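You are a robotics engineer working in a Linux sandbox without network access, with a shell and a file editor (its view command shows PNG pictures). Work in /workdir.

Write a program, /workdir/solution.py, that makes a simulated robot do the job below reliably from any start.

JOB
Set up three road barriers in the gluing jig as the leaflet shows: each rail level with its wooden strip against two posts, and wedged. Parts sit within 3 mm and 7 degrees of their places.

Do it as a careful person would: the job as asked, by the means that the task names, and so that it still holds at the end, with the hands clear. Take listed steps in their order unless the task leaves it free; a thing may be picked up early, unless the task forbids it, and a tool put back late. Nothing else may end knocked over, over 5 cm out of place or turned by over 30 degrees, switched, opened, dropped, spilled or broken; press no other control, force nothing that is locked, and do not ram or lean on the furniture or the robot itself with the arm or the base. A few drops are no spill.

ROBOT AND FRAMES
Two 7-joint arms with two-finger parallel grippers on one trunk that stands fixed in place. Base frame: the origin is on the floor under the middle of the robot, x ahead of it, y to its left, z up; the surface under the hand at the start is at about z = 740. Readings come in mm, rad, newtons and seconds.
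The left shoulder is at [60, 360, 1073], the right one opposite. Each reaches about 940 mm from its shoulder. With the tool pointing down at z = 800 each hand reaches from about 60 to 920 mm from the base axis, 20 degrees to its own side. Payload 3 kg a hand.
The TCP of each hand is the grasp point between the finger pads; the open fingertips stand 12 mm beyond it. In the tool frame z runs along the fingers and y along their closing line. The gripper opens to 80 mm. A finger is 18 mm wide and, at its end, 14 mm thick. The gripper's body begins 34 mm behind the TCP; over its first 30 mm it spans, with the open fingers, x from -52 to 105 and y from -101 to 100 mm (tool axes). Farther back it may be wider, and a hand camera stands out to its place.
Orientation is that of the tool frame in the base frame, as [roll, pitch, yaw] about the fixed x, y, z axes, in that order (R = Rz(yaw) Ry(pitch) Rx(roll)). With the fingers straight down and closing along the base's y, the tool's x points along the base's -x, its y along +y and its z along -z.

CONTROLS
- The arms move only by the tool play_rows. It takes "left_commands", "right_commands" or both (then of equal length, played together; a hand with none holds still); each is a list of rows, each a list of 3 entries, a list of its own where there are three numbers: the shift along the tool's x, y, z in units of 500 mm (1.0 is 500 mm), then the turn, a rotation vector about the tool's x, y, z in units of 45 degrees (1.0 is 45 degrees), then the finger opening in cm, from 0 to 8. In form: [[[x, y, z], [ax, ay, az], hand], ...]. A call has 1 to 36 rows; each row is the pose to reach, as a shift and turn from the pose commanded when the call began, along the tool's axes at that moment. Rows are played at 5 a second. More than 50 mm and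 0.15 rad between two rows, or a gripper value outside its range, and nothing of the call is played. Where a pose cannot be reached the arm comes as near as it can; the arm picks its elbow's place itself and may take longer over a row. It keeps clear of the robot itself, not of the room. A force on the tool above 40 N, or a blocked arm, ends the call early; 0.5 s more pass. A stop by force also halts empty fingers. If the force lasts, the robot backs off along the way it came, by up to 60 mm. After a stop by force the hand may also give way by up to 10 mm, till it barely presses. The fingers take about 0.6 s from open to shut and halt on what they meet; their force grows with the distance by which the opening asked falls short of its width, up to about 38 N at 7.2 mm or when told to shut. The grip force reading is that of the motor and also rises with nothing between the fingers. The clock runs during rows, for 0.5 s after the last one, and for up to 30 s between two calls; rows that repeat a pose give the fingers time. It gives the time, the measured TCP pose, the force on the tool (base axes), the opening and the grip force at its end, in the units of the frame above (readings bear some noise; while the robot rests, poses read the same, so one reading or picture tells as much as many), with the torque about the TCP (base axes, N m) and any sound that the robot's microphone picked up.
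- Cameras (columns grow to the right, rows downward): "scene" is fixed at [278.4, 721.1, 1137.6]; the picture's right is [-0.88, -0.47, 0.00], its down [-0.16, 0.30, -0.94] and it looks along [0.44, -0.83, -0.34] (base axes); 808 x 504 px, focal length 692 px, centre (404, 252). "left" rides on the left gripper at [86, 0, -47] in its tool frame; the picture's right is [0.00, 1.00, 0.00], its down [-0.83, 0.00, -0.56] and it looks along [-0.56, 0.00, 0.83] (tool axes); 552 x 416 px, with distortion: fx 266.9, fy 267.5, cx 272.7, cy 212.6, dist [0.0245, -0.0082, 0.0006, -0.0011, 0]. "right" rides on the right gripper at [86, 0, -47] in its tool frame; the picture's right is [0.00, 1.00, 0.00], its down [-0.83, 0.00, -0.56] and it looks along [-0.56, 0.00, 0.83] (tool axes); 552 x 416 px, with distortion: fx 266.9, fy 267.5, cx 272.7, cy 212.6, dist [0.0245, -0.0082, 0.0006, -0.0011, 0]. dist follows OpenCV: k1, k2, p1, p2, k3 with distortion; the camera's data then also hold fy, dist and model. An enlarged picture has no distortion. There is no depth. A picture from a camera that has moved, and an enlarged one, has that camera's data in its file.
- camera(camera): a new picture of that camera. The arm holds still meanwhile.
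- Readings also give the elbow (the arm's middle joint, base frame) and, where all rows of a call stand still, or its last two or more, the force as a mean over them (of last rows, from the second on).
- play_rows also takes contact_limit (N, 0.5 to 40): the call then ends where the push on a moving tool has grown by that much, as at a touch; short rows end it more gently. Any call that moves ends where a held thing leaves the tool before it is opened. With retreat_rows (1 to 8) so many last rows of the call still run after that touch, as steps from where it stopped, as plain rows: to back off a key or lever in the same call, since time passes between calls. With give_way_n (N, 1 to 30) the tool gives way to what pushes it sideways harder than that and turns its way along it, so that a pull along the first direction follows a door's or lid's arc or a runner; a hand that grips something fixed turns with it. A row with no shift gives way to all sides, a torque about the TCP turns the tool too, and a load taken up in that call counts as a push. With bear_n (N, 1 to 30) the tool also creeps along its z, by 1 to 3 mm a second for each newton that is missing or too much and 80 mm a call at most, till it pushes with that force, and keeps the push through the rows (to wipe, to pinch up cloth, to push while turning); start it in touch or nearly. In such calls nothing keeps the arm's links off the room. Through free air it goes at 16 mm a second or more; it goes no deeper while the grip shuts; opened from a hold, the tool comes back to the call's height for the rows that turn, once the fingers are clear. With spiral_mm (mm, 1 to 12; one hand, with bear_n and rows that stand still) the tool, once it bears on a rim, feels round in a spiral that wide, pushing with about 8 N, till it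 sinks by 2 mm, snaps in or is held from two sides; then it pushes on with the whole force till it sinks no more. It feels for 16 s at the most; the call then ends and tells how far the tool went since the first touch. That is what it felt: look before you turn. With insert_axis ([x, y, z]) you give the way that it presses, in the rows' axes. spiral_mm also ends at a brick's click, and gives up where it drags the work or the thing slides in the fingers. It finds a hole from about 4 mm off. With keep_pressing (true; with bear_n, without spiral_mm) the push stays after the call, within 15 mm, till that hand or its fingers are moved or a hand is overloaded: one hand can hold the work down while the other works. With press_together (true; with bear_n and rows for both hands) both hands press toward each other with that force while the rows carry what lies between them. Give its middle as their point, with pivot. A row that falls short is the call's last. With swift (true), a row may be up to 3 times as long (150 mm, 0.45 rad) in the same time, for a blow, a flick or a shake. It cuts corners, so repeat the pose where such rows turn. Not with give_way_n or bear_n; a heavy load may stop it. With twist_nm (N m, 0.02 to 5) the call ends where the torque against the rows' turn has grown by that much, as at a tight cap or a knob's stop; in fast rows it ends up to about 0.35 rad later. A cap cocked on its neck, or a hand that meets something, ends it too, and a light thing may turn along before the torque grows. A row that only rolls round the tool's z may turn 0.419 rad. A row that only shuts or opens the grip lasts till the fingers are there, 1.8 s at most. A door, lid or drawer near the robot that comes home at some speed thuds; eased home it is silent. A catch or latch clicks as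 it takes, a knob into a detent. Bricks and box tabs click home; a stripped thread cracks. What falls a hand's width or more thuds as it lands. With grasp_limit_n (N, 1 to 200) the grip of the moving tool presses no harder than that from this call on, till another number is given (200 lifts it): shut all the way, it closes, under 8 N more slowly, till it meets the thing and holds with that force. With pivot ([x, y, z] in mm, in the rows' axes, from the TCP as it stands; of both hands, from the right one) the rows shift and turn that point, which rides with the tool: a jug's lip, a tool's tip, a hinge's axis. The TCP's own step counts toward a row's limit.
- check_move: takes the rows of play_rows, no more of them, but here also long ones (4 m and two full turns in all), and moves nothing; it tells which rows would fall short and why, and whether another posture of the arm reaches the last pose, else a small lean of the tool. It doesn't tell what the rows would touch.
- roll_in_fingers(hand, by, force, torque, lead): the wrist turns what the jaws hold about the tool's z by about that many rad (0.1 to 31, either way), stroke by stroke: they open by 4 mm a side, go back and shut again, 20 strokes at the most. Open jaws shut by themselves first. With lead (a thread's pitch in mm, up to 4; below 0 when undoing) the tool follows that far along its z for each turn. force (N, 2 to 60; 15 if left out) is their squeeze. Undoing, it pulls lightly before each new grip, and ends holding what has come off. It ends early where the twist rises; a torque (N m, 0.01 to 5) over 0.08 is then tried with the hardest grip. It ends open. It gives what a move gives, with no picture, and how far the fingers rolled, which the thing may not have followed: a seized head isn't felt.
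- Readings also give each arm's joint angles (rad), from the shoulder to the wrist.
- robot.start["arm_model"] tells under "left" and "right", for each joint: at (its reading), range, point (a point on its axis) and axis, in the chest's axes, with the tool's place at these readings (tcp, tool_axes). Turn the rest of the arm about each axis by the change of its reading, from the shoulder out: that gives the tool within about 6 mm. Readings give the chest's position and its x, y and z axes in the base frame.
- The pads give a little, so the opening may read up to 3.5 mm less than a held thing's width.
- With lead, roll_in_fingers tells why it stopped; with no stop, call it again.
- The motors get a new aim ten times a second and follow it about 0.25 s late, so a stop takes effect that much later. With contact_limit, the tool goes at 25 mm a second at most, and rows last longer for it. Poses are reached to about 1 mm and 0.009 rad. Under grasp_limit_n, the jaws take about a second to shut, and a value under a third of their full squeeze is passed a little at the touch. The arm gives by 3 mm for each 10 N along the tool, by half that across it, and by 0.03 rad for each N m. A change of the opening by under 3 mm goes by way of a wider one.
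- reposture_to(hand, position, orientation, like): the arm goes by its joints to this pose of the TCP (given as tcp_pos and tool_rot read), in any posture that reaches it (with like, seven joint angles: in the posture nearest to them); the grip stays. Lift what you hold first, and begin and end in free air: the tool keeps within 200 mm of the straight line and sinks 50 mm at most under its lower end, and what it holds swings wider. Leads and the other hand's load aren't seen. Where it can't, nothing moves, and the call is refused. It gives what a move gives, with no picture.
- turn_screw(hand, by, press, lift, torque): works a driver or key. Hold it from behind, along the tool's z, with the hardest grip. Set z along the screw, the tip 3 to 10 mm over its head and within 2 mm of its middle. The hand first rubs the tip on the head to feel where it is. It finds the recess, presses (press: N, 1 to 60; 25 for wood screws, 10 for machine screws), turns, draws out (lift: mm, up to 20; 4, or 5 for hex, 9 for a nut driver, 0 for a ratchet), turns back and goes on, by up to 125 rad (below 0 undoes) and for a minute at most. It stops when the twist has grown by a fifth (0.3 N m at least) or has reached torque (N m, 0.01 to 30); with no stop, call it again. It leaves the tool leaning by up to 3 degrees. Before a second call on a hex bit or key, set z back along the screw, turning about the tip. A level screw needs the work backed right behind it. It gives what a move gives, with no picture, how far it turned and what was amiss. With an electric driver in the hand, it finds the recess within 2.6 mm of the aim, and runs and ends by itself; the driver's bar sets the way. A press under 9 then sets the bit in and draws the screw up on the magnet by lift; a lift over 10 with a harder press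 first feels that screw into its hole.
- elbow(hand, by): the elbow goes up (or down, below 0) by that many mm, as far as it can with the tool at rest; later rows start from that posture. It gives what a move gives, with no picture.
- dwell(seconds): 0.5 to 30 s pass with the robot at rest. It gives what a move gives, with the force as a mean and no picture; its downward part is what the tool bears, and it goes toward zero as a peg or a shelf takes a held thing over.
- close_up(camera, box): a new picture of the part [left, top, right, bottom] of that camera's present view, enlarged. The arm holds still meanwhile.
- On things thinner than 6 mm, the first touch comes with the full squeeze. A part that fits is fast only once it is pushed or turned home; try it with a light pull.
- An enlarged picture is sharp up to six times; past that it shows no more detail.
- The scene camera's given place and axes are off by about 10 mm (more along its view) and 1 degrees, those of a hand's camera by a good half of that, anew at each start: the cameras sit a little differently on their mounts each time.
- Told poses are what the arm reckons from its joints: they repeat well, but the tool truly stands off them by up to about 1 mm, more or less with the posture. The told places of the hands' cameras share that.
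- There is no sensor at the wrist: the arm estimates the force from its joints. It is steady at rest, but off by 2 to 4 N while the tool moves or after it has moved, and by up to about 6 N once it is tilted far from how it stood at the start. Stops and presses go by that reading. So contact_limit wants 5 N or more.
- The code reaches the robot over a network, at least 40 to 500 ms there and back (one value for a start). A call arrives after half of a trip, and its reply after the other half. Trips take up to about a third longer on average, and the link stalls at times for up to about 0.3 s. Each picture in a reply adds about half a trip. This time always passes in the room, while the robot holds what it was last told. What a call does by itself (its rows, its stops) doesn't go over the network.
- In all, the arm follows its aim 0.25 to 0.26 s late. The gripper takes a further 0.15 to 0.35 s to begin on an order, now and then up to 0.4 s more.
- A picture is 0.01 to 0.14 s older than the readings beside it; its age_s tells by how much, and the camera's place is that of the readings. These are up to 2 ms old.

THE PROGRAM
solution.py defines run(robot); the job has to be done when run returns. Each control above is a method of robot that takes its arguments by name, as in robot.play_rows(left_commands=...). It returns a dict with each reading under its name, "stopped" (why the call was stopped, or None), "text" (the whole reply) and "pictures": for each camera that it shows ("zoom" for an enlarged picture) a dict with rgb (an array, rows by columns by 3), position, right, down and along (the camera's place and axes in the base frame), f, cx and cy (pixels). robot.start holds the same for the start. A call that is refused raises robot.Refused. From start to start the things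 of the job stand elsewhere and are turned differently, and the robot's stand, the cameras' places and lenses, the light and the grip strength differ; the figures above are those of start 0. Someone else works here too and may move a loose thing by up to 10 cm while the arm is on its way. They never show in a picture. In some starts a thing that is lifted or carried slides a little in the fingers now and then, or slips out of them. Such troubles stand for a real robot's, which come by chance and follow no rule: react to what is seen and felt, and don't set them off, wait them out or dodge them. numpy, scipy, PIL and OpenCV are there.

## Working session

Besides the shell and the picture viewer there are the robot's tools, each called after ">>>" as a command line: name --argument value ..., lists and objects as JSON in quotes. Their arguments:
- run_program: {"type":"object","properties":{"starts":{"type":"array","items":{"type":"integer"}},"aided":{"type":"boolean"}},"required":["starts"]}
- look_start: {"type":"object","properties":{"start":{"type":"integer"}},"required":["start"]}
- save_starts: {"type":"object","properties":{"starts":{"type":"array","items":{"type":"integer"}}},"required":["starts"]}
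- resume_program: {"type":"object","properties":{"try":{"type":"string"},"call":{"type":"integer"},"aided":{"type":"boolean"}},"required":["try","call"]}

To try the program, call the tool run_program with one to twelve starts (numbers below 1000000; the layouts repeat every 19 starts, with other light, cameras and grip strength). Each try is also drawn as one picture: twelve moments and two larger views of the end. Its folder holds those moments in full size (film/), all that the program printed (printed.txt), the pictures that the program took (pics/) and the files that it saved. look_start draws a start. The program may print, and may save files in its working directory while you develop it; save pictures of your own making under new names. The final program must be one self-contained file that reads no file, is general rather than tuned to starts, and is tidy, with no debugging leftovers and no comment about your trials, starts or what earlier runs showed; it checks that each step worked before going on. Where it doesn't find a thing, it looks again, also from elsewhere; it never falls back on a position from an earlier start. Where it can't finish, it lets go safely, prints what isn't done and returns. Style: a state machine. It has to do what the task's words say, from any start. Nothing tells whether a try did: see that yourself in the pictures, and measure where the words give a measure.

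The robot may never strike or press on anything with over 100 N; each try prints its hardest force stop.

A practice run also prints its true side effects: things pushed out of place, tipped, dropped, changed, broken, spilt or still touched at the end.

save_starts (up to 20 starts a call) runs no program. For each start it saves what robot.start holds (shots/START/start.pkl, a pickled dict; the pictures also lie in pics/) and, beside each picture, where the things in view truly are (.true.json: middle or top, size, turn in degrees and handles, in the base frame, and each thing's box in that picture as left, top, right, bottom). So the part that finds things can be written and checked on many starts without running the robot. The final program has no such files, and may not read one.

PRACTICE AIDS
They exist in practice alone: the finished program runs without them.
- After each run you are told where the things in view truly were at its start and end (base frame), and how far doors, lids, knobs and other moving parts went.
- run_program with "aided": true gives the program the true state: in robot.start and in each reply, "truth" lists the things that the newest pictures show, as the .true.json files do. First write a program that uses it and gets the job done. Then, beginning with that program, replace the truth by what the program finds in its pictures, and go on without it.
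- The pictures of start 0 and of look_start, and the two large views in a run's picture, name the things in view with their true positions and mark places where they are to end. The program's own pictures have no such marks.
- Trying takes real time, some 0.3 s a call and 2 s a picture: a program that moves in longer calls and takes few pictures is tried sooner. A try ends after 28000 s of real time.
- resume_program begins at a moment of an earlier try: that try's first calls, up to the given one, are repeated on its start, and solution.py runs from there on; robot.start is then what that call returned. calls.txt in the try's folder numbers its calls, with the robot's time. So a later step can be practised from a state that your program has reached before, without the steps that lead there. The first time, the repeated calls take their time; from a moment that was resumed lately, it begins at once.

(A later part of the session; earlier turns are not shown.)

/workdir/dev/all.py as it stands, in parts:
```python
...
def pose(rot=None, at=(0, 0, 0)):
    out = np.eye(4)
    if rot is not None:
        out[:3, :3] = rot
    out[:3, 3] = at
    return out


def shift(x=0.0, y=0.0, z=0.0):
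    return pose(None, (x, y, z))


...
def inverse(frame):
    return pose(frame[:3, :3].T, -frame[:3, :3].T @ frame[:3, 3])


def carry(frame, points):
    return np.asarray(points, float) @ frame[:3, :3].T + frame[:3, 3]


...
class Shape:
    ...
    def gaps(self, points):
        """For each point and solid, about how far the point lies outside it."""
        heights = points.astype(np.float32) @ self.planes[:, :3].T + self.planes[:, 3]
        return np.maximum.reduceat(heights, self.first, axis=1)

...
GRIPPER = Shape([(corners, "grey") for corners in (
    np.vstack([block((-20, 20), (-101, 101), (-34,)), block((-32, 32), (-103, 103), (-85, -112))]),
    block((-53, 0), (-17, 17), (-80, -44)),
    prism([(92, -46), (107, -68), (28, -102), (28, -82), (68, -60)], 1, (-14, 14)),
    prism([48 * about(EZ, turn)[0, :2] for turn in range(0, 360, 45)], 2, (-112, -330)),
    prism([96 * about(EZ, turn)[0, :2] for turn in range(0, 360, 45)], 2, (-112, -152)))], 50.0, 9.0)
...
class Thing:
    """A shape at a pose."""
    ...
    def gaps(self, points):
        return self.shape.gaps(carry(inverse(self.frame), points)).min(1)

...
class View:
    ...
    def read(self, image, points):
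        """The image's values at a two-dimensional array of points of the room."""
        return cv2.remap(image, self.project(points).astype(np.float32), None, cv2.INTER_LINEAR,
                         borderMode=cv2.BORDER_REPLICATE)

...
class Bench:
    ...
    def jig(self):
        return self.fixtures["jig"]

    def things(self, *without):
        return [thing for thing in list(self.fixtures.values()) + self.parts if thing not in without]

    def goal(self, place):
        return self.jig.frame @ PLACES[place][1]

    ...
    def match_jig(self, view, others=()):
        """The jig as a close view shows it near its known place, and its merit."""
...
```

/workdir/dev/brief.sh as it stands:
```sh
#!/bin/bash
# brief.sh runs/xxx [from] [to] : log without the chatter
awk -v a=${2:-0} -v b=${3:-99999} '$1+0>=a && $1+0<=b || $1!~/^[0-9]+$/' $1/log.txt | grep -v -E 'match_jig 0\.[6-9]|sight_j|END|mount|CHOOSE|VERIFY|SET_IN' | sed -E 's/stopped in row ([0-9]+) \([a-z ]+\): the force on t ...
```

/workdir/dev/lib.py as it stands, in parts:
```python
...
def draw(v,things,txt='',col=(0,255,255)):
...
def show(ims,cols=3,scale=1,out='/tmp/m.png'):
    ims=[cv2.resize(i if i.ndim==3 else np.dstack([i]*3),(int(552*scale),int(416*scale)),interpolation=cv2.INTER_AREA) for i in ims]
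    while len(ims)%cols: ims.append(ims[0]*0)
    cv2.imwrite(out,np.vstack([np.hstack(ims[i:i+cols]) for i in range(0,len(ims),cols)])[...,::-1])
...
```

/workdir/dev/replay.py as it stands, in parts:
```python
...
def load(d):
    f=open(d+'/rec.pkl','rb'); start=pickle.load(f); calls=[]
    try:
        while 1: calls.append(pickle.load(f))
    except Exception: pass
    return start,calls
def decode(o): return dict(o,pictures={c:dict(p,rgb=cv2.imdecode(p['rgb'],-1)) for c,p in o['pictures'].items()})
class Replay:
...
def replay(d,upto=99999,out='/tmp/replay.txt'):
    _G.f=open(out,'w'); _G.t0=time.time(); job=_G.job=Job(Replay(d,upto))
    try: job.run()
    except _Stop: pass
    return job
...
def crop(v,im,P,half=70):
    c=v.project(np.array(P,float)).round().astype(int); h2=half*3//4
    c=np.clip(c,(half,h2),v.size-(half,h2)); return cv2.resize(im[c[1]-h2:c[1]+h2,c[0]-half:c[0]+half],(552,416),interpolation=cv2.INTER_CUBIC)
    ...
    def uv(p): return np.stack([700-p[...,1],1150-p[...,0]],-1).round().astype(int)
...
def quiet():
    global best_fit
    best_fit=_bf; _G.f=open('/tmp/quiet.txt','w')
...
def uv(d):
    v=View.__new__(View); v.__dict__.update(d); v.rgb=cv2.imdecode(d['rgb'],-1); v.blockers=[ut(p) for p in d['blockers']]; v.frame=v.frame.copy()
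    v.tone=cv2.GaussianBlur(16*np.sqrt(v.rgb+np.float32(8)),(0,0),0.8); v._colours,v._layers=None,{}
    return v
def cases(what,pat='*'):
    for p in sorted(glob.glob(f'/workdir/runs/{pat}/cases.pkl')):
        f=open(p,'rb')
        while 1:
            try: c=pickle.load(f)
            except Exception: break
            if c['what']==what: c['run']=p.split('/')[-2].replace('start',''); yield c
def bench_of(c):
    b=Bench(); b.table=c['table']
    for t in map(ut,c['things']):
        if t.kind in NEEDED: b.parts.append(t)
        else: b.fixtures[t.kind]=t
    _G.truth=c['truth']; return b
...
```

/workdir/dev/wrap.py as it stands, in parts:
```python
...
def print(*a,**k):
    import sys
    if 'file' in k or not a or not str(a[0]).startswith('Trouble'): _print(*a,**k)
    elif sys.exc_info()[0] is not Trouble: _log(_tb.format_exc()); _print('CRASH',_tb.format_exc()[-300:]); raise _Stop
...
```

```bash
cd /workdir; dev/brief.sh runs/025_start42 0 165 | grep -v -E 'update|track|recognise|recheck' | head -50; grep END runs/025_start42/log.txt | head -6 | cut -c1-170
```

```text
 0 0 CALIBRATE
 11 7 ELBOW right [-5.0, -381.9, 1391.9] [0.2 -0.5 -0.1 2.7 0. 0.9 -0.6] [458. -331. 1037.]
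 13 8 ELBOW right [-28.0, -388.9, 1386.0] [0.2 -0.5 -0.2 2.7 0. 0.9 -0.7] [440. -350. 1037.]
 15 9 ELBOW right [-51.1, -396.1, 1378.0] [0.2 -0.6 -0.2 2.8 -0. 0.9 -0.8] [422. -369. 1038.]
 17 10 ELBOW right [-67.2, -346.9, 1373.9] [-0.1 -0.7 -0. 2.8 0.2 0.9 -1.1] [405. -389. 1038.]
 31 27 find_fixture 0.70 jig [638.3 -68.7 765.6] tilt 0.0 yaw -0.1 | true d 3.4 tilt 0 yaw 0.0 moved 0.8 0.1
 31 27 <genexpr> 0.21 jig [637.8 -68.2 765.6] tilt 0.0 yaw 89.8 | true d 3.8 tilt 0 yaw 0.0 moved 0.7 0.0
 31 28 <genexpr> 0.38 jig [638.3 -68.8 765.6] tilt 0.0 yaw -180.3 | true d 3.3 tilt 0 yaw 0.0 moved 0.1 0.2
 31 28 <genexpr> 0.27 jig [637.9 -64.3 765.6] tilt 0.0 yaw -90.3 | true d 6.6 tilt 0 yaw 0.0 moved 4.4 0.2
 31 37 find_fixture 0.61 jig [643. -72.6 765.6] tilt 0.0 yaw -0.3 | true d 4.7 tilt 0 yaw 0.0 moved 2.3 0.3
 31 37 <genexpr> 0.21 jig [643. -72.9 765.6] tilt 0.0 yaw 89.3 | true d 4.9 tilt 0 yaw 0.0 moved 0.3 0.4
 31 37 <genexpr> 0.36 jig [643.1 -72.6 765.6] tilt 0.0 yaw -180.3 | true d 4.8 tilt 0 yaw 0.0 moved 0.1 0.0
 31 38 <genexpr> 0.20 jig [643.1 -71. 765.6] tilt 0.0 yaw -89.4 | true d 4.1 tilt 0 yaw 0.0 moved 1.6 0.9
 65 103 FIND_FIXTURES
 65 115 find_fixture 0.70 post board [640.8 204.3 755.2] tilt 0.0 yaw -0.3 moved 1.6 0.3
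 65 115 <genexpr> 0.36 post board [645.8 199.6 755.2] tilt 0.0 yaw 89.8 moved 6.9 0.0
 65 115 <genexpr> 0.52 post board [640.8 204.3 755.2] tilt 0.0 yaw -180.3 moved 0.0 0.0
 65 116 <genexpr> 0.46 post board [645.8 199.2 755.2] tilt 0.0 yaw -90.2 moved 7.1 0.0
 65 129 find_fixture 0.67 rail board [634.8 -347.8 754.1] tilt 0.0 yaw -2.2 | true d 0.8 tilt 0 yaw -2.0 moved 114.7 3.8
 65 130 <genexpr> 0.07 rail board [634.2 -347.3 754.1] tilt 0.0 yaw 87.7 | true d 0.9 tilt 0 yaw -2.0 moved 0.8 0.1
 65 130 <genexpr> 0.51 rail board [634.9 -347.9 754.1] tilt 0.0 yaw -182.1 | true d 0.9 tilt 0 yaw -2.0 moved 0.1 0.1
 65 130 <genexpr> 0.12 rail board [634.1 -346.6 754.1] tilt 0.0 yaw -92.5 | true d 1.0 tilt 0 yaw -2.0 moved 1.4 0.3
 65 134 find_fixture 0.94 leaflet [850.6 -92.3 875.6] tilt 0.0 yaw -2.9 | true d 21.6 tilt 0 yaw -3.0 moved 5.2 0.9
 65 136 find_fixture 0.71 sample [712.7 -350.9 766.9] tilt 0.0 yaw -2.2 | true d 0.9 tilt 0 yaw -2.0 moved 1.6 0.0
 75 149 untwist left q [0.1 -0. -0. 2.1 -0. 1. -0.4] off 0.4 0.1
 87 185 SURVEY
100 232 ELBOW right [233.2, -380.1, 1349.0] [-0.2 0.3 0.1 1.8 -0. 1.3 -0.] [641. -404. 1004.]
118 286 untwist left q [0.2 -0. -0. 2.1 -0. 1. -0.4] off 0.4 0.1
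121 292 worth 0.91 wedge [520.5 124.5 766.3] tilt 0.0 yaw -60.2 | true d 0.8 tilt 0 yaw -60.0 moved 0.0 0.0
121 293 worth 0.91 wedge [522. 123. 767.7] tilt 6.0 yaw -240.0 | true d 3.3 tilt 0 yaw -60.0 moved 0.0 0.0
122 297 worth 0.92 wedge [613.1 132.9 774.3] tilt 0.0 yaw -245.7 | true d 1.2 tilt 0 yaw 114.0 moved 0.0 0.0
122 297 worth 0.90 wedge [612. 135.6 775.5] tilt 6.6 yaw -65.8 | true d 2.4 tilt 0 yaw 114.0 moved 0.0 0.0
123 301 worth 0.96 wedge [697.8 173.9 774.3] tilt 0.0 yaw 47.8 | true d 1.4 tilt 0 yaw 48.0 moved 0.0 0.0
123 302 worth 0.95 wedge [698.3 177. 777.4] tilt 5.5 yaw -132.4 | true d 4.2 tilt 0 yaw 48.0 moved 0.0 0.0
124 319 worth 0.32 wedge [909.6 439.3 752.3] tilt 90.0 yaw -256.3 | true d 339.9 tilt 0 yaw 48.0 moved 0.8 0.3
124 320 worth 0.33 wedge [909.7 436.8 752.3] tilt 90.0 yaw -169.6 | true d 338.0 tilt 0 yaw 48.0 moved 0.2 0.1
138 418 worth 0.91 wedge [520.5 124.6 766.3] tilt 0.0 yaw -60.2 | true d 0.8 tilt 0 yaw -60.0 moved 0.1 0.1
138 418 worth 0.94 wedge [520.9 124.7 766.3] tilt 0.0 yaw -60.0 | true d 1.0 tilt 0 yaw -60.0 moved 0.3 0.1
138 418 worth 0.90 wedge [521.9 122.6 767.1] tilt 5.9 yaw -240.1 | true d 3.2 tilt 0 yaw -60.0 moved 0.1 0.1
138 418 worth 0.94 wedge [522. 122.5 767.1] tilt 5.9 yaw -240.1 | true d 3.4 tilt 0 yaw -60.0 moved 0.1 0.0
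139 422 worth 0.92 wedge [613.1 132.9 774.3] tilt 0.0 yaw -245.7 | true d 1.2 tilt 0 yaw 114.0 moved 0.1 0.0
139 422 worth 0.89 wedge [613.5 133. 774.3] tilt 0.0 yaw -245.5 | true d 1.2 tilt 0 yaw 114.0 moved 0.3 0.1
139 422 worth 0.86 wedge [612.1 135.3 775.2] tilt 5.9 yaw -65.6 | true d 2.0 tilt 0 yaw 114.0 moved 0.0 0.1
139 422 worth 0.85 wedge [612.1 135.2 775.2] tilt 5.9 yaw -65.5 | true d 2.0 tilt 0 yaw 114.0 moved 0.0 0.1
140 426 worth 0.96 wedge [697.8 173.9 774.3] tilt 0.0 yaw 47.8 | true d 1.4 tilt 0 yaw 48.0 moved 0.1 0.0
140 426 worth 0.96 wedge [698.2 173.9 774.3] tilt 0.0 yaw 47.8 | true d 1.7 tilt 0 yaw 48.0 moved 0.2 0.0
140 426 worth 0.93 wedge [699.5 175.8 774.6] tilt 5.7 yaw -132.1 | true d 2.6 tilt 0 yaw 48.0 moved 0.1 0.1
140 426 worth 0.91 wedge [699.7 175.7 774.6] tilt 5.7 yaw -132.0 | true d 2.8 tilt 0 yaw 48.0 moved 0.1 0.0
147 495 doubts post [563.3 -236.4 766.3] tilt 18.9 yaw -1.8 | true d 389.6 tilt 0 yaw 116.0; post [688.6 402. 752.6] tilt 112.0 yaw -181.8 | true d 17.8 tilt 0 yaw 67.0
147 499 CLEAR_BEFORE_JIG
562 1353 END jig [606.1 -71.9 765.9] tilt 0.0 yaw -0.4 | true d 2.9 tilt 0 yaw 0.0 None
562 1353 END post board [640.6 204.3 755.2] tilt 0.0 yaw -0.2 None
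562 1353 END rail board [ 634.9 -347.4  754.1] tilt 0.0 yaw -2.2 | true d 0.9 tilt 0 yaw -2.0 None
562 1353 END leaflet [850.5 -92.4 875.6] tilt 0.0 yaw -2.9 None
562 1353 END sample [ 712.7 -350.5  766.9] tilt 0.0 yaw -2.1 | true d 0.9 tilt 0 yaw -2.0 None
562 1353 END post [ 681.8 -141.9  776.8] tilt 0.0 yaw -0.3 | true d 1.5 tilt 0 yaw 180.0 0
```

```bash
cd /workdir; export OMP_NUM_THREADS=1; cat > /tmp/t2.py <<'E'
exec(open('/workdir/dev/replay.py').read())
start,calls=load('runs/025_start41')
for n in (568,570,571,572,606,640):
    name,k,o=calls[n-1]
    print(n,name,{a:(np.round([r[0] for r in b],4)*500).round(1).tolist() if 'commands' in a else b for a,b in k.items()})
    print('   ',o['stopped']); print('   ',o['right_tcp_pos'],o['right_tool_rot'],o['right_force'],o['right_moment'],o['right_joint angles'],o['right_elbow'],o['right_grip_width'])
print(calls[570][2]['text'][:600])
ims=[decode(calls[n-1][2])['pictures']['zoom']['rgb'] for n in (569,604)]
print([ (n,list(calls[n-1][2]['pictures'])) for n in range(569,574)])
for c,p in decode(calls[570][2])['pictures'].items(): ims.append(p['rgb'])
show(ims,3)
E
rm -f /tmp/m.png; python3 /tmp/t2.py; grep -E 'feel right stopped' runs/025_start41/log.txt | awk '$1>560' | sed -E 's/ +/ /g' | cut -c1-170 | head -30
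```

```text
568 play_rows {'right_commands': [[-13.6, -4.3, 17.6], [-27.6, -8.6, 34.8], [-41.6, -13.0, 52.0], [-55.6, -17.2, 69.2], [-69.5, -21.6, 86.5], [-69.5, -21.6, 86.5]]}
    None
    [472.8, 1.6, 814.4] [-3.138, 0.417, -0.52] [-2.4, -0.1, 0.6] [-0.14, -0.21, -0.05] [0.503, 0.51, 0.134, 2.073, 0.452, 0.789, -2.351] [252.0, -242.2, 1309.0] 79.6
570 play_rows {'right_commands': [[0.0, 0.0, 0.0], [0.0, 0.0, 0.0], [0.0, 0.0, 0.0], [0.0, 0.0, 0.0]]}
    None
    [472.9, 1.4, 814.4] [-3.138, 0.417, -0.522] [-1.5, 0.3, 0.6] [-0.13, -0.28, -0.06] [0.503, 0.51, 0.134, 2.073, 0.452, 0.789, -2.351] [252.0, -242.2, 1309.0] 37.4
571 play_rows {'right_commands': [[-0.1, -0.0, 9.9], [-0.1, -0.0, 18.3], [-0.1, -0.0, 26.8], [-0.1, 0.0, 35.2], [-0.1, 0.0, 43.6], [-0.2, 0.0, 52.0], [-0.2, 0.0, 60.4], [-0.2, 0.1, 61.9], [-0.2, 0.1, 63.4], [-0.2, 0.1, 64.9]], 'contact_limit': 6.5}
    stopped in row 8 (right hand): the force on the tool changed by as much as was asked; the commanded pose now lies on the row's line, as far along as the tool got
    [452.4, 13.3, 762.6] [3.137, 0.419, -0.525] [-1.7, 0.2, 1.3] [-0.16, -0.21, -0.32] [0.517, 0.616, 0.166, 2.073, 0.469, 0.681, -2.356] [269.9, -225.3, 1284.0] 37.4
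572 play_rows {'right_commands': [[0.0, 0.0, -10.0], [-0.0, 0.0, -20.0], [-0.0, 0.0, -30.0]], 'contact_limit': 15}
    None
    [462.9, 7.7, 790.0] [3.136, 0.421, -0.525] [-1.3, 0.4, 1.3] [-0.16, -0.1, 0.15] [0.501, 0.56, 0.161, 2.073, 0.45, 0.74, -2.342] [262.2, -234.8, 1296.9] 37.4
606 play_rows {'right_commands': [[-0.2, -0.6, 10.0], [-0.2, -0.7, 18.4], [-0.2, -0.7, 26.8], [-0.2, -0.7, 35.2], [-0.2, -0.7, 43.6], [-0.2, -0.7, 52.0], [-0.2, -0.7, 60.4], [-0.2, -0.7, 62.0], [-0.2, -0.7, 63.4], [-0.2, -0.7, 64.9]], 'contact_limit': 6.5}
    stopped in row 8 (right hand): the force on the tool changed by as much as was asked; the commanded pose now lies on the row's line, as far along as the tool got
    [452.4, 12.7, 763.1] [3.138, 0.419, -0.518] [-1.7, -0.8, 1.1] [-0.1, -0.22, -0.28] [0.48, 0.618, 0.201, 2.077, 0.436, 0.674, -2.34] [273.2, -230.0, 1284.0] 38.2
640 play_rows {'right_commands': [[0.1, -0.3, 5.0], [0.2, -0.6, 10.0], [0.2, -0.6, 18.5], [0.2, -0.6, 26.8], [0.2, -0.6, 35.3], [0.2, -0.6, 43.7], [0.2, -0.6, 52.1], [0.2, -0.6, 60.6], [0.2, -0.6, 62.0], [0.2, -0.5, 63.6], [0.2, -0.5, 65.0]], 'contact_limit': 6.5}
    stopped in row 10 (right hand): the force on the tool changed by as much as was asked; the commanded pose now lies on the row's line, as far along as the tool got
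    [451.7, 13.7, 761.4] [3.141, 0.415, -0.522] [-2.7, 0.6, 2.5] [-0.12, -0.32, -0.17] [0.415, 0.628, 0.267, 2.084, 0.377, 0.649, -2.299] [279.9, -238.9, 1282.0] 37.6
t: 1022.7
left_tcp_pos: [362.4, 514.1, 1057.0]
left_tool_rot: [-3.14, 0.173, 2.183]
left_force: [0.5, 0.7, -1.0]
left_moment: [0.31, 0.04, -0.07]
left_grip_width: 79.6
left_grasp_force: 0.0
left_joint angles: [0.518, -1.129, -0.941, 2.681, -0.702, 1.309, -0.84]
left_elbow: [-137.0, 549.0, 1251.9]
right_tcp_pos: [452.4, 13.3, 762.6]
right_tool_rot: [3.137, 0.419, -0.525]
right_force: [-1.7, 0.2, 1.3]
right_moment: [-0.16, -0.21, -0.32]
right_grip_width: 37.4
right_grasp_force: 0.1
right_joint angles: [0.517, 0.616, 0.166, 2.073, 0.469, 0.681, -2.356]
right_elbow: [269.9, -225.3, 1284.0]
right j
[(569, ['zoom']), (570, []), (571, []), (572, []), (573, [])]
571 1280 feel right stopped in row 8 (right hand): the force on the tool changed short [ 2.6 -1.3 7.3] F [-1.7 0.2 1.3] w 37.4
606 1361 feel right stopped in row 8 (right hand): the force on the tool changed short [ 2.8 -2.1 7.8] F [-1.7 -0.8 1.1] w 38.2
640 1432 feel right stopped in row 10 (right hand): the force on the tool change short [ 1.9 -1.2 6.1] F [-2.7 0.6 2.5] w 37.6
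675 1493 feel right stopped in row 8 (right hand): the force on the tool changed short [ 2.5 -0.9 6.5] F [-3.2 2. 1.5] w 38.4
710 1554 feel right stopped in row 9 (right hand): the force on the tool changed short [ 3.5 -1.8 7.8] F [-2.9 1.4 2.2] w 38.6
745 1604 feel right stopped in row 9 (right hand): the force on the tool changed short [ 3.2 -1.9 7.5] F [-1.4 1.6 1. ] w 38.4
779 1658 feel right stopped in row 8 (right hand): the force on the tool changed short [ 2.7 -2.1 7.3] F [-1.7 0.4 0.8] w 38.2
813 1710 feel right stopped in row 8 (right hand): the force on the tool changed short [ 2.7 -1.4 6.8] F [-3.1 1.2 1.6] w 38.2
846 1757 feel right stopped in row 8 (right hand): the force on the tool changed short [ 3. -1.3 6.8] F [-2.1 2.3 1.9] w 37.9
882 1810 feel right stopped in row 9 (right hand): the force on the tool changed short [ 2.4 -1.7 6.7] F [-2.2 0.6 1.8] w 37.6
916 1861 feel right stopped in row 8 (right hand): the force on the tool changed short [ 1.8 -1.8 6.4] F [-3.4 2.2 0.5] w 37.9
950 1917 feel right stopped in row 8 (right hand): the force on the tool changed short [ 3.3 -2.2 8.2] F [-2.3 1.9 0.2] w 37.6
983 1977 feel right stopped in row 9 (right hand): the force on the tool changed short [ 2.8 -1.7 7.3] F [-2. 1.7 2.1] w 37.7
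1019 2035 feel right stopped in row 8 (right hand): the force on the tool changed short [ 2.9 -1.9 7.5] F [-2. 3.2 1.9] w 37.6
1053 2088 feel right stopped in row 9 (right hand): the force on the tool changed short [ 3.2 -1.8 7.4] F [-1.4 1.2 1.2] w 38.3
1088 2140 feel right stopped in row 9 (right hand): the force on the tool changed short [ 3.3 -1.3 7.2] F [-3.8 1. 2.5] w 37.8
1123 2189 feel right stopped in row 9 (right hand): the force on the tool changed short [ 3.1 -1.2 7.2] F [-1.9 0.8 1.4] w 38.6
1158 2241 feel right stopped in row 9 (right hand): the force on the tool changed short [ 2.8 -1.3 7. ] F [-1. 2.3 1.5] w 37.6
1192 2293 feel right stopped in row 9 (right hand): the force on the tool changed short [ 3.5 -1.9 7.4] F [-2.9 2.8 1.5] w 37.9
1225 2345 feel right stopped in row 8 (right hand): the force on the tool changed short [ 3.1 -2. 7. ] F [-2.2 2.5 0.7] w 37.9
1258 2392 feel right stopped in row 8 (right hand): the force on the tool changed short [ 3.3 -1.7 7.1] F [-4.1 3.5 2.6] w 37.6
1294 2441 feel right stopped in row 8 (right hand): the force on the tool changed short [ 2.5 -1.8 7.9] F [-3.2 1.5 1. ] w 37.9
1329 2489 feel right stopped in row 8 (right hand): the force on the tool changed short [ 2. -1.5 6.5] F [-1.9 1.8 1.2] w 38.4
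1364 2540 feel right stopped in row 9 (right hand): the force on the tool changed short [ 2.3 -1.4 6.3] F [-2.5 2. 1.7] w 38.3
1398 2605 feel right stopped in row 9 (right hand): the force on the tool changed short [ 2.3 -2.1 7.4] F [-1.7 1.7 2.5] w 38.2
1432 2669 feel right stopped in row 9 (right hand): the force on the tool changed short [ 3. -2. 7.7] F [-3.1 2.5 2.1] w 38.2
1465 2720 feel right stopped in row 8 (right hand): the force on the tool changed short [ 2.7 -2.1 7.9] F [-2. 3.3 0.8] w 38.2
1501 2785 feel right stopped in row 9 (right hand): the force on the tool changed short [ 2.2 -1.4 7.3] F [-3.1 2.6 0.5] w 38.2
1536 2844 feel right stopped in row 8 (right hand): the force on the tool changed short [ 3.1 -1.7 7.4] F [-2.4 3. 2.4] w 38.2
```

View /workdir/runs/025_start42/film.png

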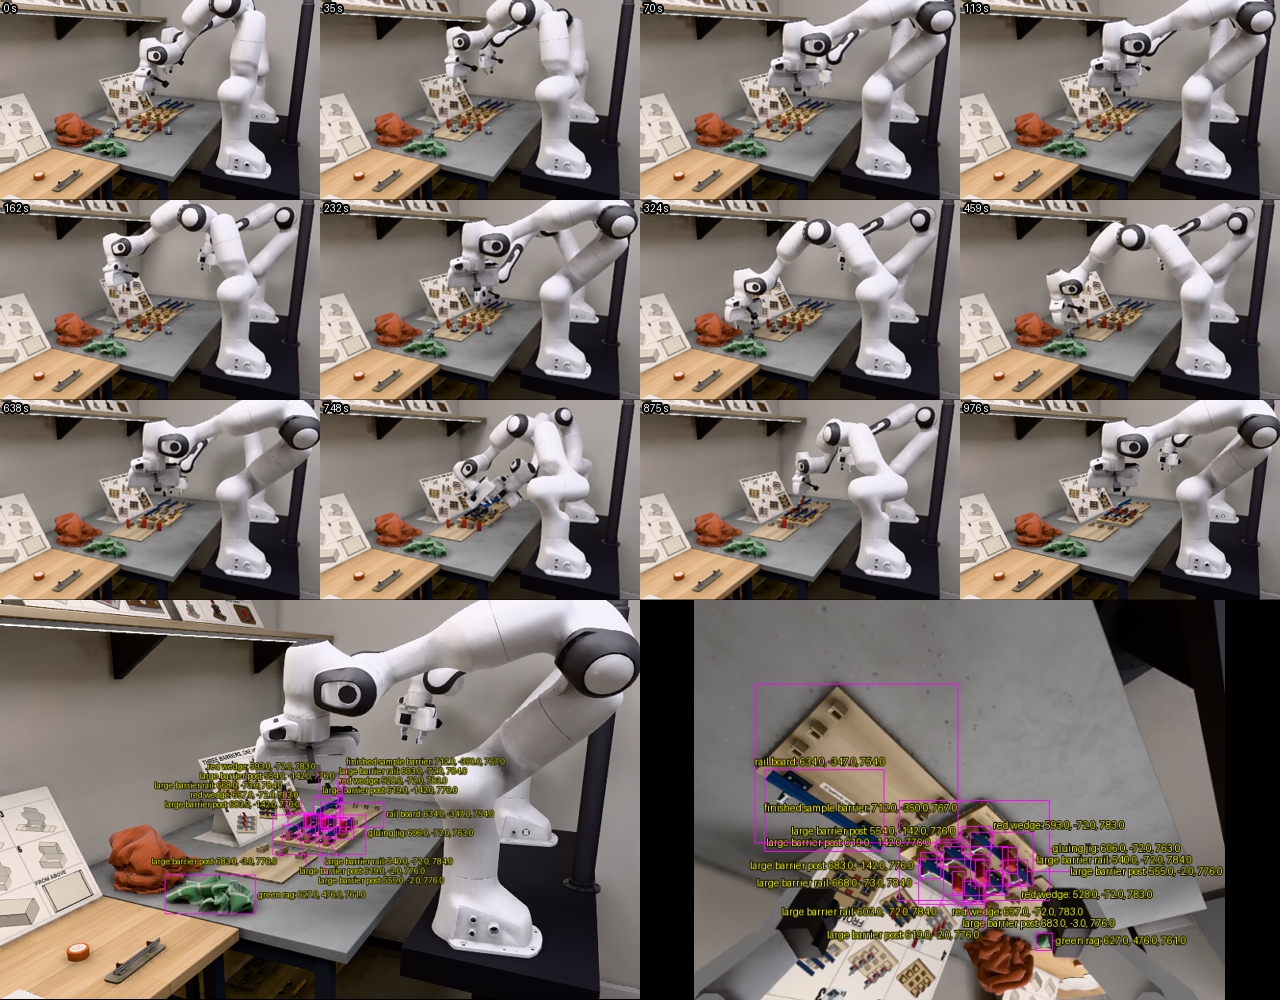

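```bash
cd /workdir; export OMP_NUM_THREADS=1; cat > /tmp/t3.py <<'E'
exec(open('/workdir/dev/replay.py').read()); quiet()
start,calls=load('runs/025_start41')
c=[c for c in cases('recheck','025_start41') if c['n']==569][0]
b=bench_of(c)
for n in (571,606,640,675):
    o=calls[n-1][2]
    tool=pose(Rotation.from_euler('xyz',o['right_tool_rot']).as_matrix(),o['right_tcp_pos'])
    P=np.vstack([t.skin for t in b.things()])
    out=[]
    for d in (-10,-5,0,2,4,6,8):
        g=Thing('gripper',tool@shift(z=d),GRIPPER); gp=g.gaps(P); out.append((d,round(float(gp.min()),1)))
    g=Thing('gripper',tool,GRIPPER); gp=g.gaps(P)
    print(n,out,P[gp.argmin()],carry(inverse(tool),P[gp.argmin()]))
E
python3 /tmp/t3.py; dev/brief.sh runs/025_start55 359 396 | grep -v -E 'update|track|recognise' | head -50; grep -E 'find_in' runs/025_start55/log.txt | awk '$1>374' | sed -E 's/ +/ /g' | cut -c1-150 | head -30
```

```text
571 [(-10, 5.5), (-5, 3.8), (0, 0.9), (2, -0.2), (4, 1.1), (6, 1.3), (8, 1.7)] [560.48 -48.06 779.37] [106.7   -0.77 -65.89]
606 [(-10, 5.4), (-5, 4.0), (0, 1.2), (2, 0.1), (4, 0.9), (6, 0.8), (8, 1.8)] [560.48 -48.06 779.37] [106.64  -0.49 -65.31]
640 [(-10, 6.2), (-5, 3.6), (0, 0.8), (2, 0.9), (4, 1.2), (6, 2.4), (8, 1.3)] [560.48 -48.06 779.37] [107.22  -0.66 -66.88]
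675 [(-10, 5.7), (-5, 3.7), (0, 0.9), (2, 0.2), (4, 1.3), (6, 1.8), (8, 1.5)] [560.48 -48.06 779.37] [106.9   -0.88 -66.3 ]
359 799 recheck True 0.81 post [500.1 19.2 758.6] tilt 0.0 yaw -30.1 | true d 0.9 tilt 0 yaw -30.0
359 801 FETCH right post [500.1 19.2 758.6] tilt 0.0 yaw -30.1 | true d 0.9 tilt 0 yaw -30.0 cost 3 grip [0. 0. 34.] w22 open 36 lean 0 place 5 goal [709. -101. 757.]
364 808 recheck True 0.85 post [500.4 20.7 758.6] tilt 0.0 yaw -30.1 | true d 0.9 tilt 0 yaw -30.0
366 810 feel right False short [-0.3 0.2 -0.1] F [0.7 0.3 -1.1] w 36.3
368 813 shut right -> 22.0 F [0.5 0.5 -0.7] grip 19.2
369 814 feel right False short [-0.7 -0. -0.] F [-0.5 0.2 -0.2] w 22.0
373 821 TROUBLE the post is not seen in the fingers
373 821 RECOVER
374 822 STOP stopped in row 1 (right hand): the held thing left the tool; the commanded pose is now the measured one
374 822 feel right stopped in row 1 (right hand): the held thing left the tool; short [-0.4 -0.7 -35.8] F [0.5 -0.1 -0.7] w 0.0
374 822 PUT_AWAY
374 823 SET_DOWN
375 824 TROUBLE the post is no longer in the fingers
375 824 RECOVER
377 825 feel right False short [-0.6 -0.4 -0.] F [0. 1.3 -1.3] w 8.1
378 826 TAKE_STOCK
382 831 untwist left q [0.5 -0. -0.4 2.1 -0. 1. -0.4] off 0.4 0.2
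389 848 find_in 0.50 post [708.6 -100.8 776.] tilt 0.0 yaw 0.1 | true d 4.5 tilt 10 yaw -14.0
389 849 SEARCH
393 854 untwist left q [0.4 -0. -0.3 2.1 -0. 1. -0.4] off 0.4 0.1
396 857 recheck True 0.90 wedge [598.7 3.6 766.] tilt 0.0 yaw -115.6 | true d 0.8 tilt 0 yaw 244.0
396 858 doubts 
396 864 FETCH right rail [796.2 -454.8 764.5] tilt 0.0 yaw -0.1 | true d 1.3 tilt 0 yaw 0.0 cost 5 grip [0. -34. 5.] w7 open 21 lean 0 place 6 goal [822. -171. 784.]
389 848 find_in 0.50 post [ 708.6 -100.8 776. ] tilt 0.0 yaw 0.1 | true d 4.5 tilt 10 yaw -14.0
419 908 find_in 0.54 post [ 708.1 -100.7 777.9] tilt 0.2 yaw 0.1 | true d 2.7 tilt 10 yaw -14.0
459 1006 find_in 0.49 post [ 709. -101.1 776. ] tilt 0.0 yaw 0.1 | true d 4.5 tilt 10 yaw -14.0
537 1361 find_in 0.49 post [ 708.2 -100.4 778.6] tilt 0.4 yaw 0.2 | true d 2.4 tilt 10 yaw -14.0
538 1364 find_in 0.54 post [ 708.3 -100.6 778.1] tilt 0.4 yaw -0.1 | true d 2.7 tilt 10 yaw -14.0
587 1484 find_in 0.49 post [ 709.7 -101. 776.4] tilt 0.1 yaw 0.1 | true d 4.4 tilt 8 yaw -1.0
632 1548 find_in 0.49 post [ 709.9 -101.1 776. ] tilt 0.0 yaw 0.1 | true d 4.5 tilt 8 yaw -1.0
695 1636 find_in 0.49 post [ 709.6 -100.8 776.4] tilt 0.1 yaw 0.2 | true d 4.5 tilt 8 yaw -1.0
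896 1909 find_in 0.48 post [ 709.7 -100.9 776. ] tilt 0.0 yaw 0.2 | true d 4.6 tilt 8 yaw -1.0
```

```bash
cd /workdir; grep -E 'find_in|INSPECT|VERIFY' runs/025_start31/log.txt | awk '$1>330 && $1<1200' | sed -E 's/ +/ /g' | cut -c1-150 | head -60
```

```text
338 757 VERIFY
340 759 INSPECT
373 819 VERIFY
375 825 find_in 0.68 rail [ 736. -137.6 784.3] tilt 0.6 yaw -195.0 | true d 6.0 tilt 0 yaw 165.0
375 825 INSPECT
438 1008 VERIFY
440 1017 INSPECT
497 1161 VERIFY
499 1165 INSPECT
531 1236 VERIFY
588 1344 VERIFY
611 1378 VERIFY
613 1380 INSPECT
710 1593 INSPECT
926 1948 VERIFY
928 1950 INSPECT
1173 2346 VERIFY
1175 2348 INSPECT
```

```bash
cd /workdir; dev/brief.sh runs/025_start31 533 627 | grep -v -E 'update|track|recognise|worth|untwist' | cut -c1-170| head -70; grep END runs/025_start31/log.txt | sed -E 's/ +/ /g'| cut -c1-140
```

```text
533 1240 FETCH left wedge [807.9 73.3 766.4] tilt 0.0 yaw -192.5 | true d 0.5 tilt 0 yaw 167.0 cost 5 grip [-6. 0. 52.] w24 open 38 lean 10 place 10 goal [679. -115. 758.
541 1252 recheck True 0.39 wedge [808.1 73.6 766.4] tilt 0.0 yaw -192.7 | true d 0.8 tilt 0 yaw 167.0
543 1255 feel left False short [-0. 0.2 -0.5] F [0.4 -1.5 0.5] w 38.3
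545 1258 shut left -> 23.2 F [0.2 -1.2 0.7] grip 33.2
546 1259 feel left False short [-0.2 0.1 -0.1] F [0. 0.5 0.6] w 23.2
550 1265 load 2 0.87 wedge [687.9 -117.1 865.1] tilt 0.6 yaw -195.1 | true d 0.2 tilt 0 yaw 165.0
551 1268 feel left False short [0.6 0.1 0.8] F [-0.9 0.4 0.2] w 23.2
553 1270 load 2 0.86 wedge [687.6 -116.8 810.7] tilt 0.1 yaw -195.1 | true d 1.0 tilt 0 yaw 165.0
554 1272 feel left False short [0.5 -0.2 2.3] F [-1.3 0.8 3.1] w 23.2
556 1276 load 2 0.74 wedge [690.7 -118.1 793.] tilt 18.0 yaw -195.1 | true d 10.7 tilt 0 yaw 165.0
557 1279 feel left False short [-0.3 0.5 -0.7] F [-0.6 -0.3 0.2] w 23.2
559 1284 load 2 0.79 wedge [686.3 -116.1 818.9] tilt 0.3 yaw -195.1 | true d 5.0 tilt 0 yaw 165.0
560 1286 feel left False short [0. -0.2 -0.6] F [-0.7 0.5 0.7] w 23.2
562 1292 load 2 0.79 wedge [687.4 -116.8 808.7] tilt 0.0 yaw -194.8 | true d 3.7 tilt 0 yaw 165.0
563 1294 feel left False short [0.7 -0.3 6.2] F [-2.1 3.4 8.9] w 23.2
565 1298 feel left False short [0.7 -0.5 6.2] F [-3.5 3.2 9.1] w 23.2
567 1302 feel left False short [0.7 -0.3 6.2] F [-1.8 1.3 10.6] w 23.2
569 1306 load 2 0.79 wedge [689.8 -117.9 793.3] tilt 14.7 yaw -195.3 | true d 11.0 tilt 0 yaw 164.0
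570 1309 feel left False short [0.1 -0.2 -0.5] F [-0.8 1.2 -1.2] w 23.2
572 1315 load 2 0.74 wedge [686.7 -116.7 817.9] tilt 0.7 yaw -195.3 | true d 2.0 tilt 0 yaw 164.0
573 1317 feel left False short [0. -0.4 -0.4] F [0.1 1. -0.1] w 23.2
575 1324 load 2 0.86 wedge [686.5 -117. 807.1] tilt 0.4 yaw -195.3 | true d 1.2 tilt 1 yaw 164.0
576 1326 feel left False short [0.3 -0.4 0.1] F [-1.8 0.4 0.5] w 23.2
578 1328 load 2 0.92 wedge [686.9 -117. 827.5] tilt 0.7 yaw -195.3 | true d 0.5 tilt 1 yaw 164.0
579 1330 feel left False short [-0.2 -0.3 0.7] F [-1.2 0.5 0.6] w 23.2
581 1332 load 2 0.86 wedge [687.1 -117.2 810.] tilt 0.2 yaw -194.9 | true d 0.8 tilt 0 yaw 165.0
582 1334 feel left False short [0.1 -0.3 2.6] F [-1. 0.3 4.5] w 23.2
584 1339 load 2 0.64 wedge [686.6 -116.9 783.7] tilt 0.0 yaw -194.9 | true d 0.9 tilt 0 yaw 165.0
586 1342 feel left False short [-0.2 0. -0.4] F [-1.1 0. 1.4] w 31.0
590 1347 FETCH left wedge [592.3 54.9 774.4] tilt 0.0 yaw 68.1 | true d 0.8 tilt 0 yaw 68.0 cost 4 grip [-7. 0. 52.] w24 open 38 lean 0 place 9 goal [618. -98. 758.]
592 1350 recheck True 0.90 wedge [592.9 54.8 774.4] tilt 0.0 yaw 68.1 | true d 0.5 tilt 0 yaw 68.0
594 1353 feel left False short [0. -0. 0.4] F [-1.1 -0.3 0.1] w 38.3
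596 1356 shut left -> 23.2 F [-1. 0.6 0.4] grip 33.4
597 1358 feel left False short [0. 0.1 -0.4] F [-1. -0.6 -0.4] w 23.2
601 1365 load 2 0.88 wedge [626.5 -100.8 864.8] tilt 0.3 yaw -195.4 | true d 0.9 tilt 1 yaw 165.0
602 1368 feel left False short [0.3 -0.4 -0.1] F [-0.4 -0.1 1.1] w 23.2
604 1370 load 2 0.86 wedge [625.5 -100.8 809.6] tilt 0.4 yaw -195.0 | true d 0.8 tilt 1 yaw 165.0
605 1372 feel left False short [0.5 -0.7 2.4] F [-1.1 0.4 3.5] w 23.2
607 1374 load 2 0.81 wedge [625.4 -100.4 783.5] tilt 0.5 yaw -195.0 | true d 0.9 tilt 0 yaw 165.0
609 1376 feel left False short [0.5 0.1 -0.2] F [-0.7 1.3 1.2] w 31.0
613 1380 INSPECT
620 1401 SEARCH
622 1406 doubts 
625 1411 doubts 
627 1414 doubts 
627 1414 SURVEY
1550 3008 END jig [ 673.2 -113.3 766. ] tilt 0.0 yaw -195.2 | true d 3.1 tilt 0 yaw 165.0 None
1550 3008 END post board [690.3 155.1 755.3] tilt 0.0 yaw 0.0 | true d 0.5 tilt 0 yaw 0.0 None
1550 3008 END rail board [ 690.5 -404.6 754.2] tilt 0.0 yaw 0.1 | true d 0.7 tilt 0 yaw 0.0 None
1550 3008 END leaflet [970.3 -63.3 875.7] tilt 0.0 yaw -2.6 | true d 22.0 tilt 0 yaw -3.0 None
1550 3008 END sample [ 769. -404.6 767. ] tilt 0.0 yaw 0.2 None
1550 3008 END post [617.7 -25.8 776.9] tilt 0.2 yaw -195.2 | true d 0.9 tilt 0 yaw 165.0 0
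1550 3008 END post [ 581.1 -160.9 776.6] tilt 0.1 yaw -195.1 | true d 0.6 tilt 0 yaw -15.0 1
1550 3008 END post [679.6 -42.7 776.5] tilt 0.1 yaw -195.1 | true d 0.8 tilt 0 yaw 165.0 2
1550 3008 END post [ 643. -177.6 776.4] tilt 0.0 yaw -195.0 | true d 0.6 tilt 0 yaw -15.0 3
1550 3008 END post [741.8 -59.4 776.5] tilt 0.2 yaw -195.0 | true d 1.1 tilt 0 yaw 165.0 4
1550 3008 END post [ 705. -194.5 776.7] tilt 0.3 yaw -195.0 | true d 0.9 tilt 0 yaw -15.0 5
1550 3008 END rail [613.9 -97. 784.6] tilt 0.0 yaw -195.2 | true d 0.6 tilt 2 yaw 165.0 6
1550 3008 END rail [ 737.6 -131.1 784.6] tilt 0.0 yaw -195.2 | true d 1.1 tilt 0 yaw 165.0 8
1550 3008 END wedge [ 625.3 -100.5 783.5] tilt 0.2 yaw -195.3 | true d 0.8 tilt 0 yaw 165.0 9
1550 3008 END wedge [ 686.9 -117.2 783.5] tilt 0.1 yaw -195.3 | true d 1.3 tilt 0 yaw 165.0 10
1550 3008 END wedge [ 748.9 -134.1 783.1] tilt 0.1 yaw -195.3 | true d 1.2 tilt 0 yaw 165.0 11
1550 3008 END rail [ 679.1 -117.8 773.7] tilt 2.3 yaw -195.3 | true d 11.1 tilt 180 yaw -15.0 None
```

```bash
cd /workdir; grep -E 'find_in' runs/02[45]_start*/log.txt | grep -v start55 | sed -E 's/ +/ /g; s/runs.//; s/.log.txt//' | cut -c1-150 | head -60
```

```text
024_start21:454 787 find_in 0.67 post [ 702.3 -139.4 777.8] tilt 0.1 yaw 0.1 | true d 1.9 tilt 0 yaw 0.0
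024_start21:564 961 find_in 0.64 post [ 702.4 -139.7 777. ] tilt 0.0 yaw 0.2 | true d 1.1 tilt 0 yaw 0.0
025_start27:362 919 find_in 0.65 post [ 715.8 -140.1 777.7] tilt 0.2 yaw -0.0 | true d 2.0 tilt 0 yaw 0.0
025_start27:401 990 find_in 0.66 post [ 715.6 -140.1 777.9] tilt 0.2 yaw -0.1 | true d 2.2 tilt 0 yaw 0.0
025_start27:452 1128 find_in 0.67 post [ 715.8 -140.1 777.7] tilt 0.2 yaw -0.1 | true d 2.1 tilt 0 yaw 0.0
025_start27:532 1272 find_in 0.65 post [ 716.1 -140.3 777.8] tilt 0.2 yaw -0.1 | true d 2.2 tilt 0 yaw 0.0
025_start28:363 870 find_in 0.60 rail [ 751.1 -119.8 785.1] tilt 0.2 yaw -0.1 | true d 1.1 tilt 0 yaw 0.0
025_start31:375 825 find_in 0.68 rail [ 736. -137.6 784.3] tilt 0.6 yaw -195.0 | true d 6.0 tilt 0 yaw 165.0
```

```bash
cd /workdir; export OMP_NUM_THREADS=1; cat > /tmp/t4.py <<'E'
exec(open('/workdir/dev/replay.py').read()); quiet()
ims=[]
C=[c for c in cases('look_over_jig','025_start55') if 378<c['n']<390]
print([c['n'] for c in C])
for c in C:
    b=bench_of(c); v=uv(c['views'][0]); seen,m=b.match_jig(v); fix=b.jig.frame@inverse(seen.frame); v.frame=fix@v.frame
    seat=Thing('post',b.goal(5))
    ims+= [v.rgb, crop(v,draw(v,[seat]),seat.middle,60)]
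C=[c for c in cases('load','025_start31') if c['n']==556]
for c in C:
    b=bench_of(c)
    for d in c['views']:
        v=uv(d); ims.append(draw(v,[Thing('wedge',b.goal(10))]))
C=[c for c in cases('look_over_jig','025_start31') if 612<c['n']<621]
for c in C: ims.append(uv(c['views'][0]).rgb)
show(ims,4,.8)
E
rm -f /tmp/m.png; python3 /tmp/t4.py
```

```text
[384, 389]
```

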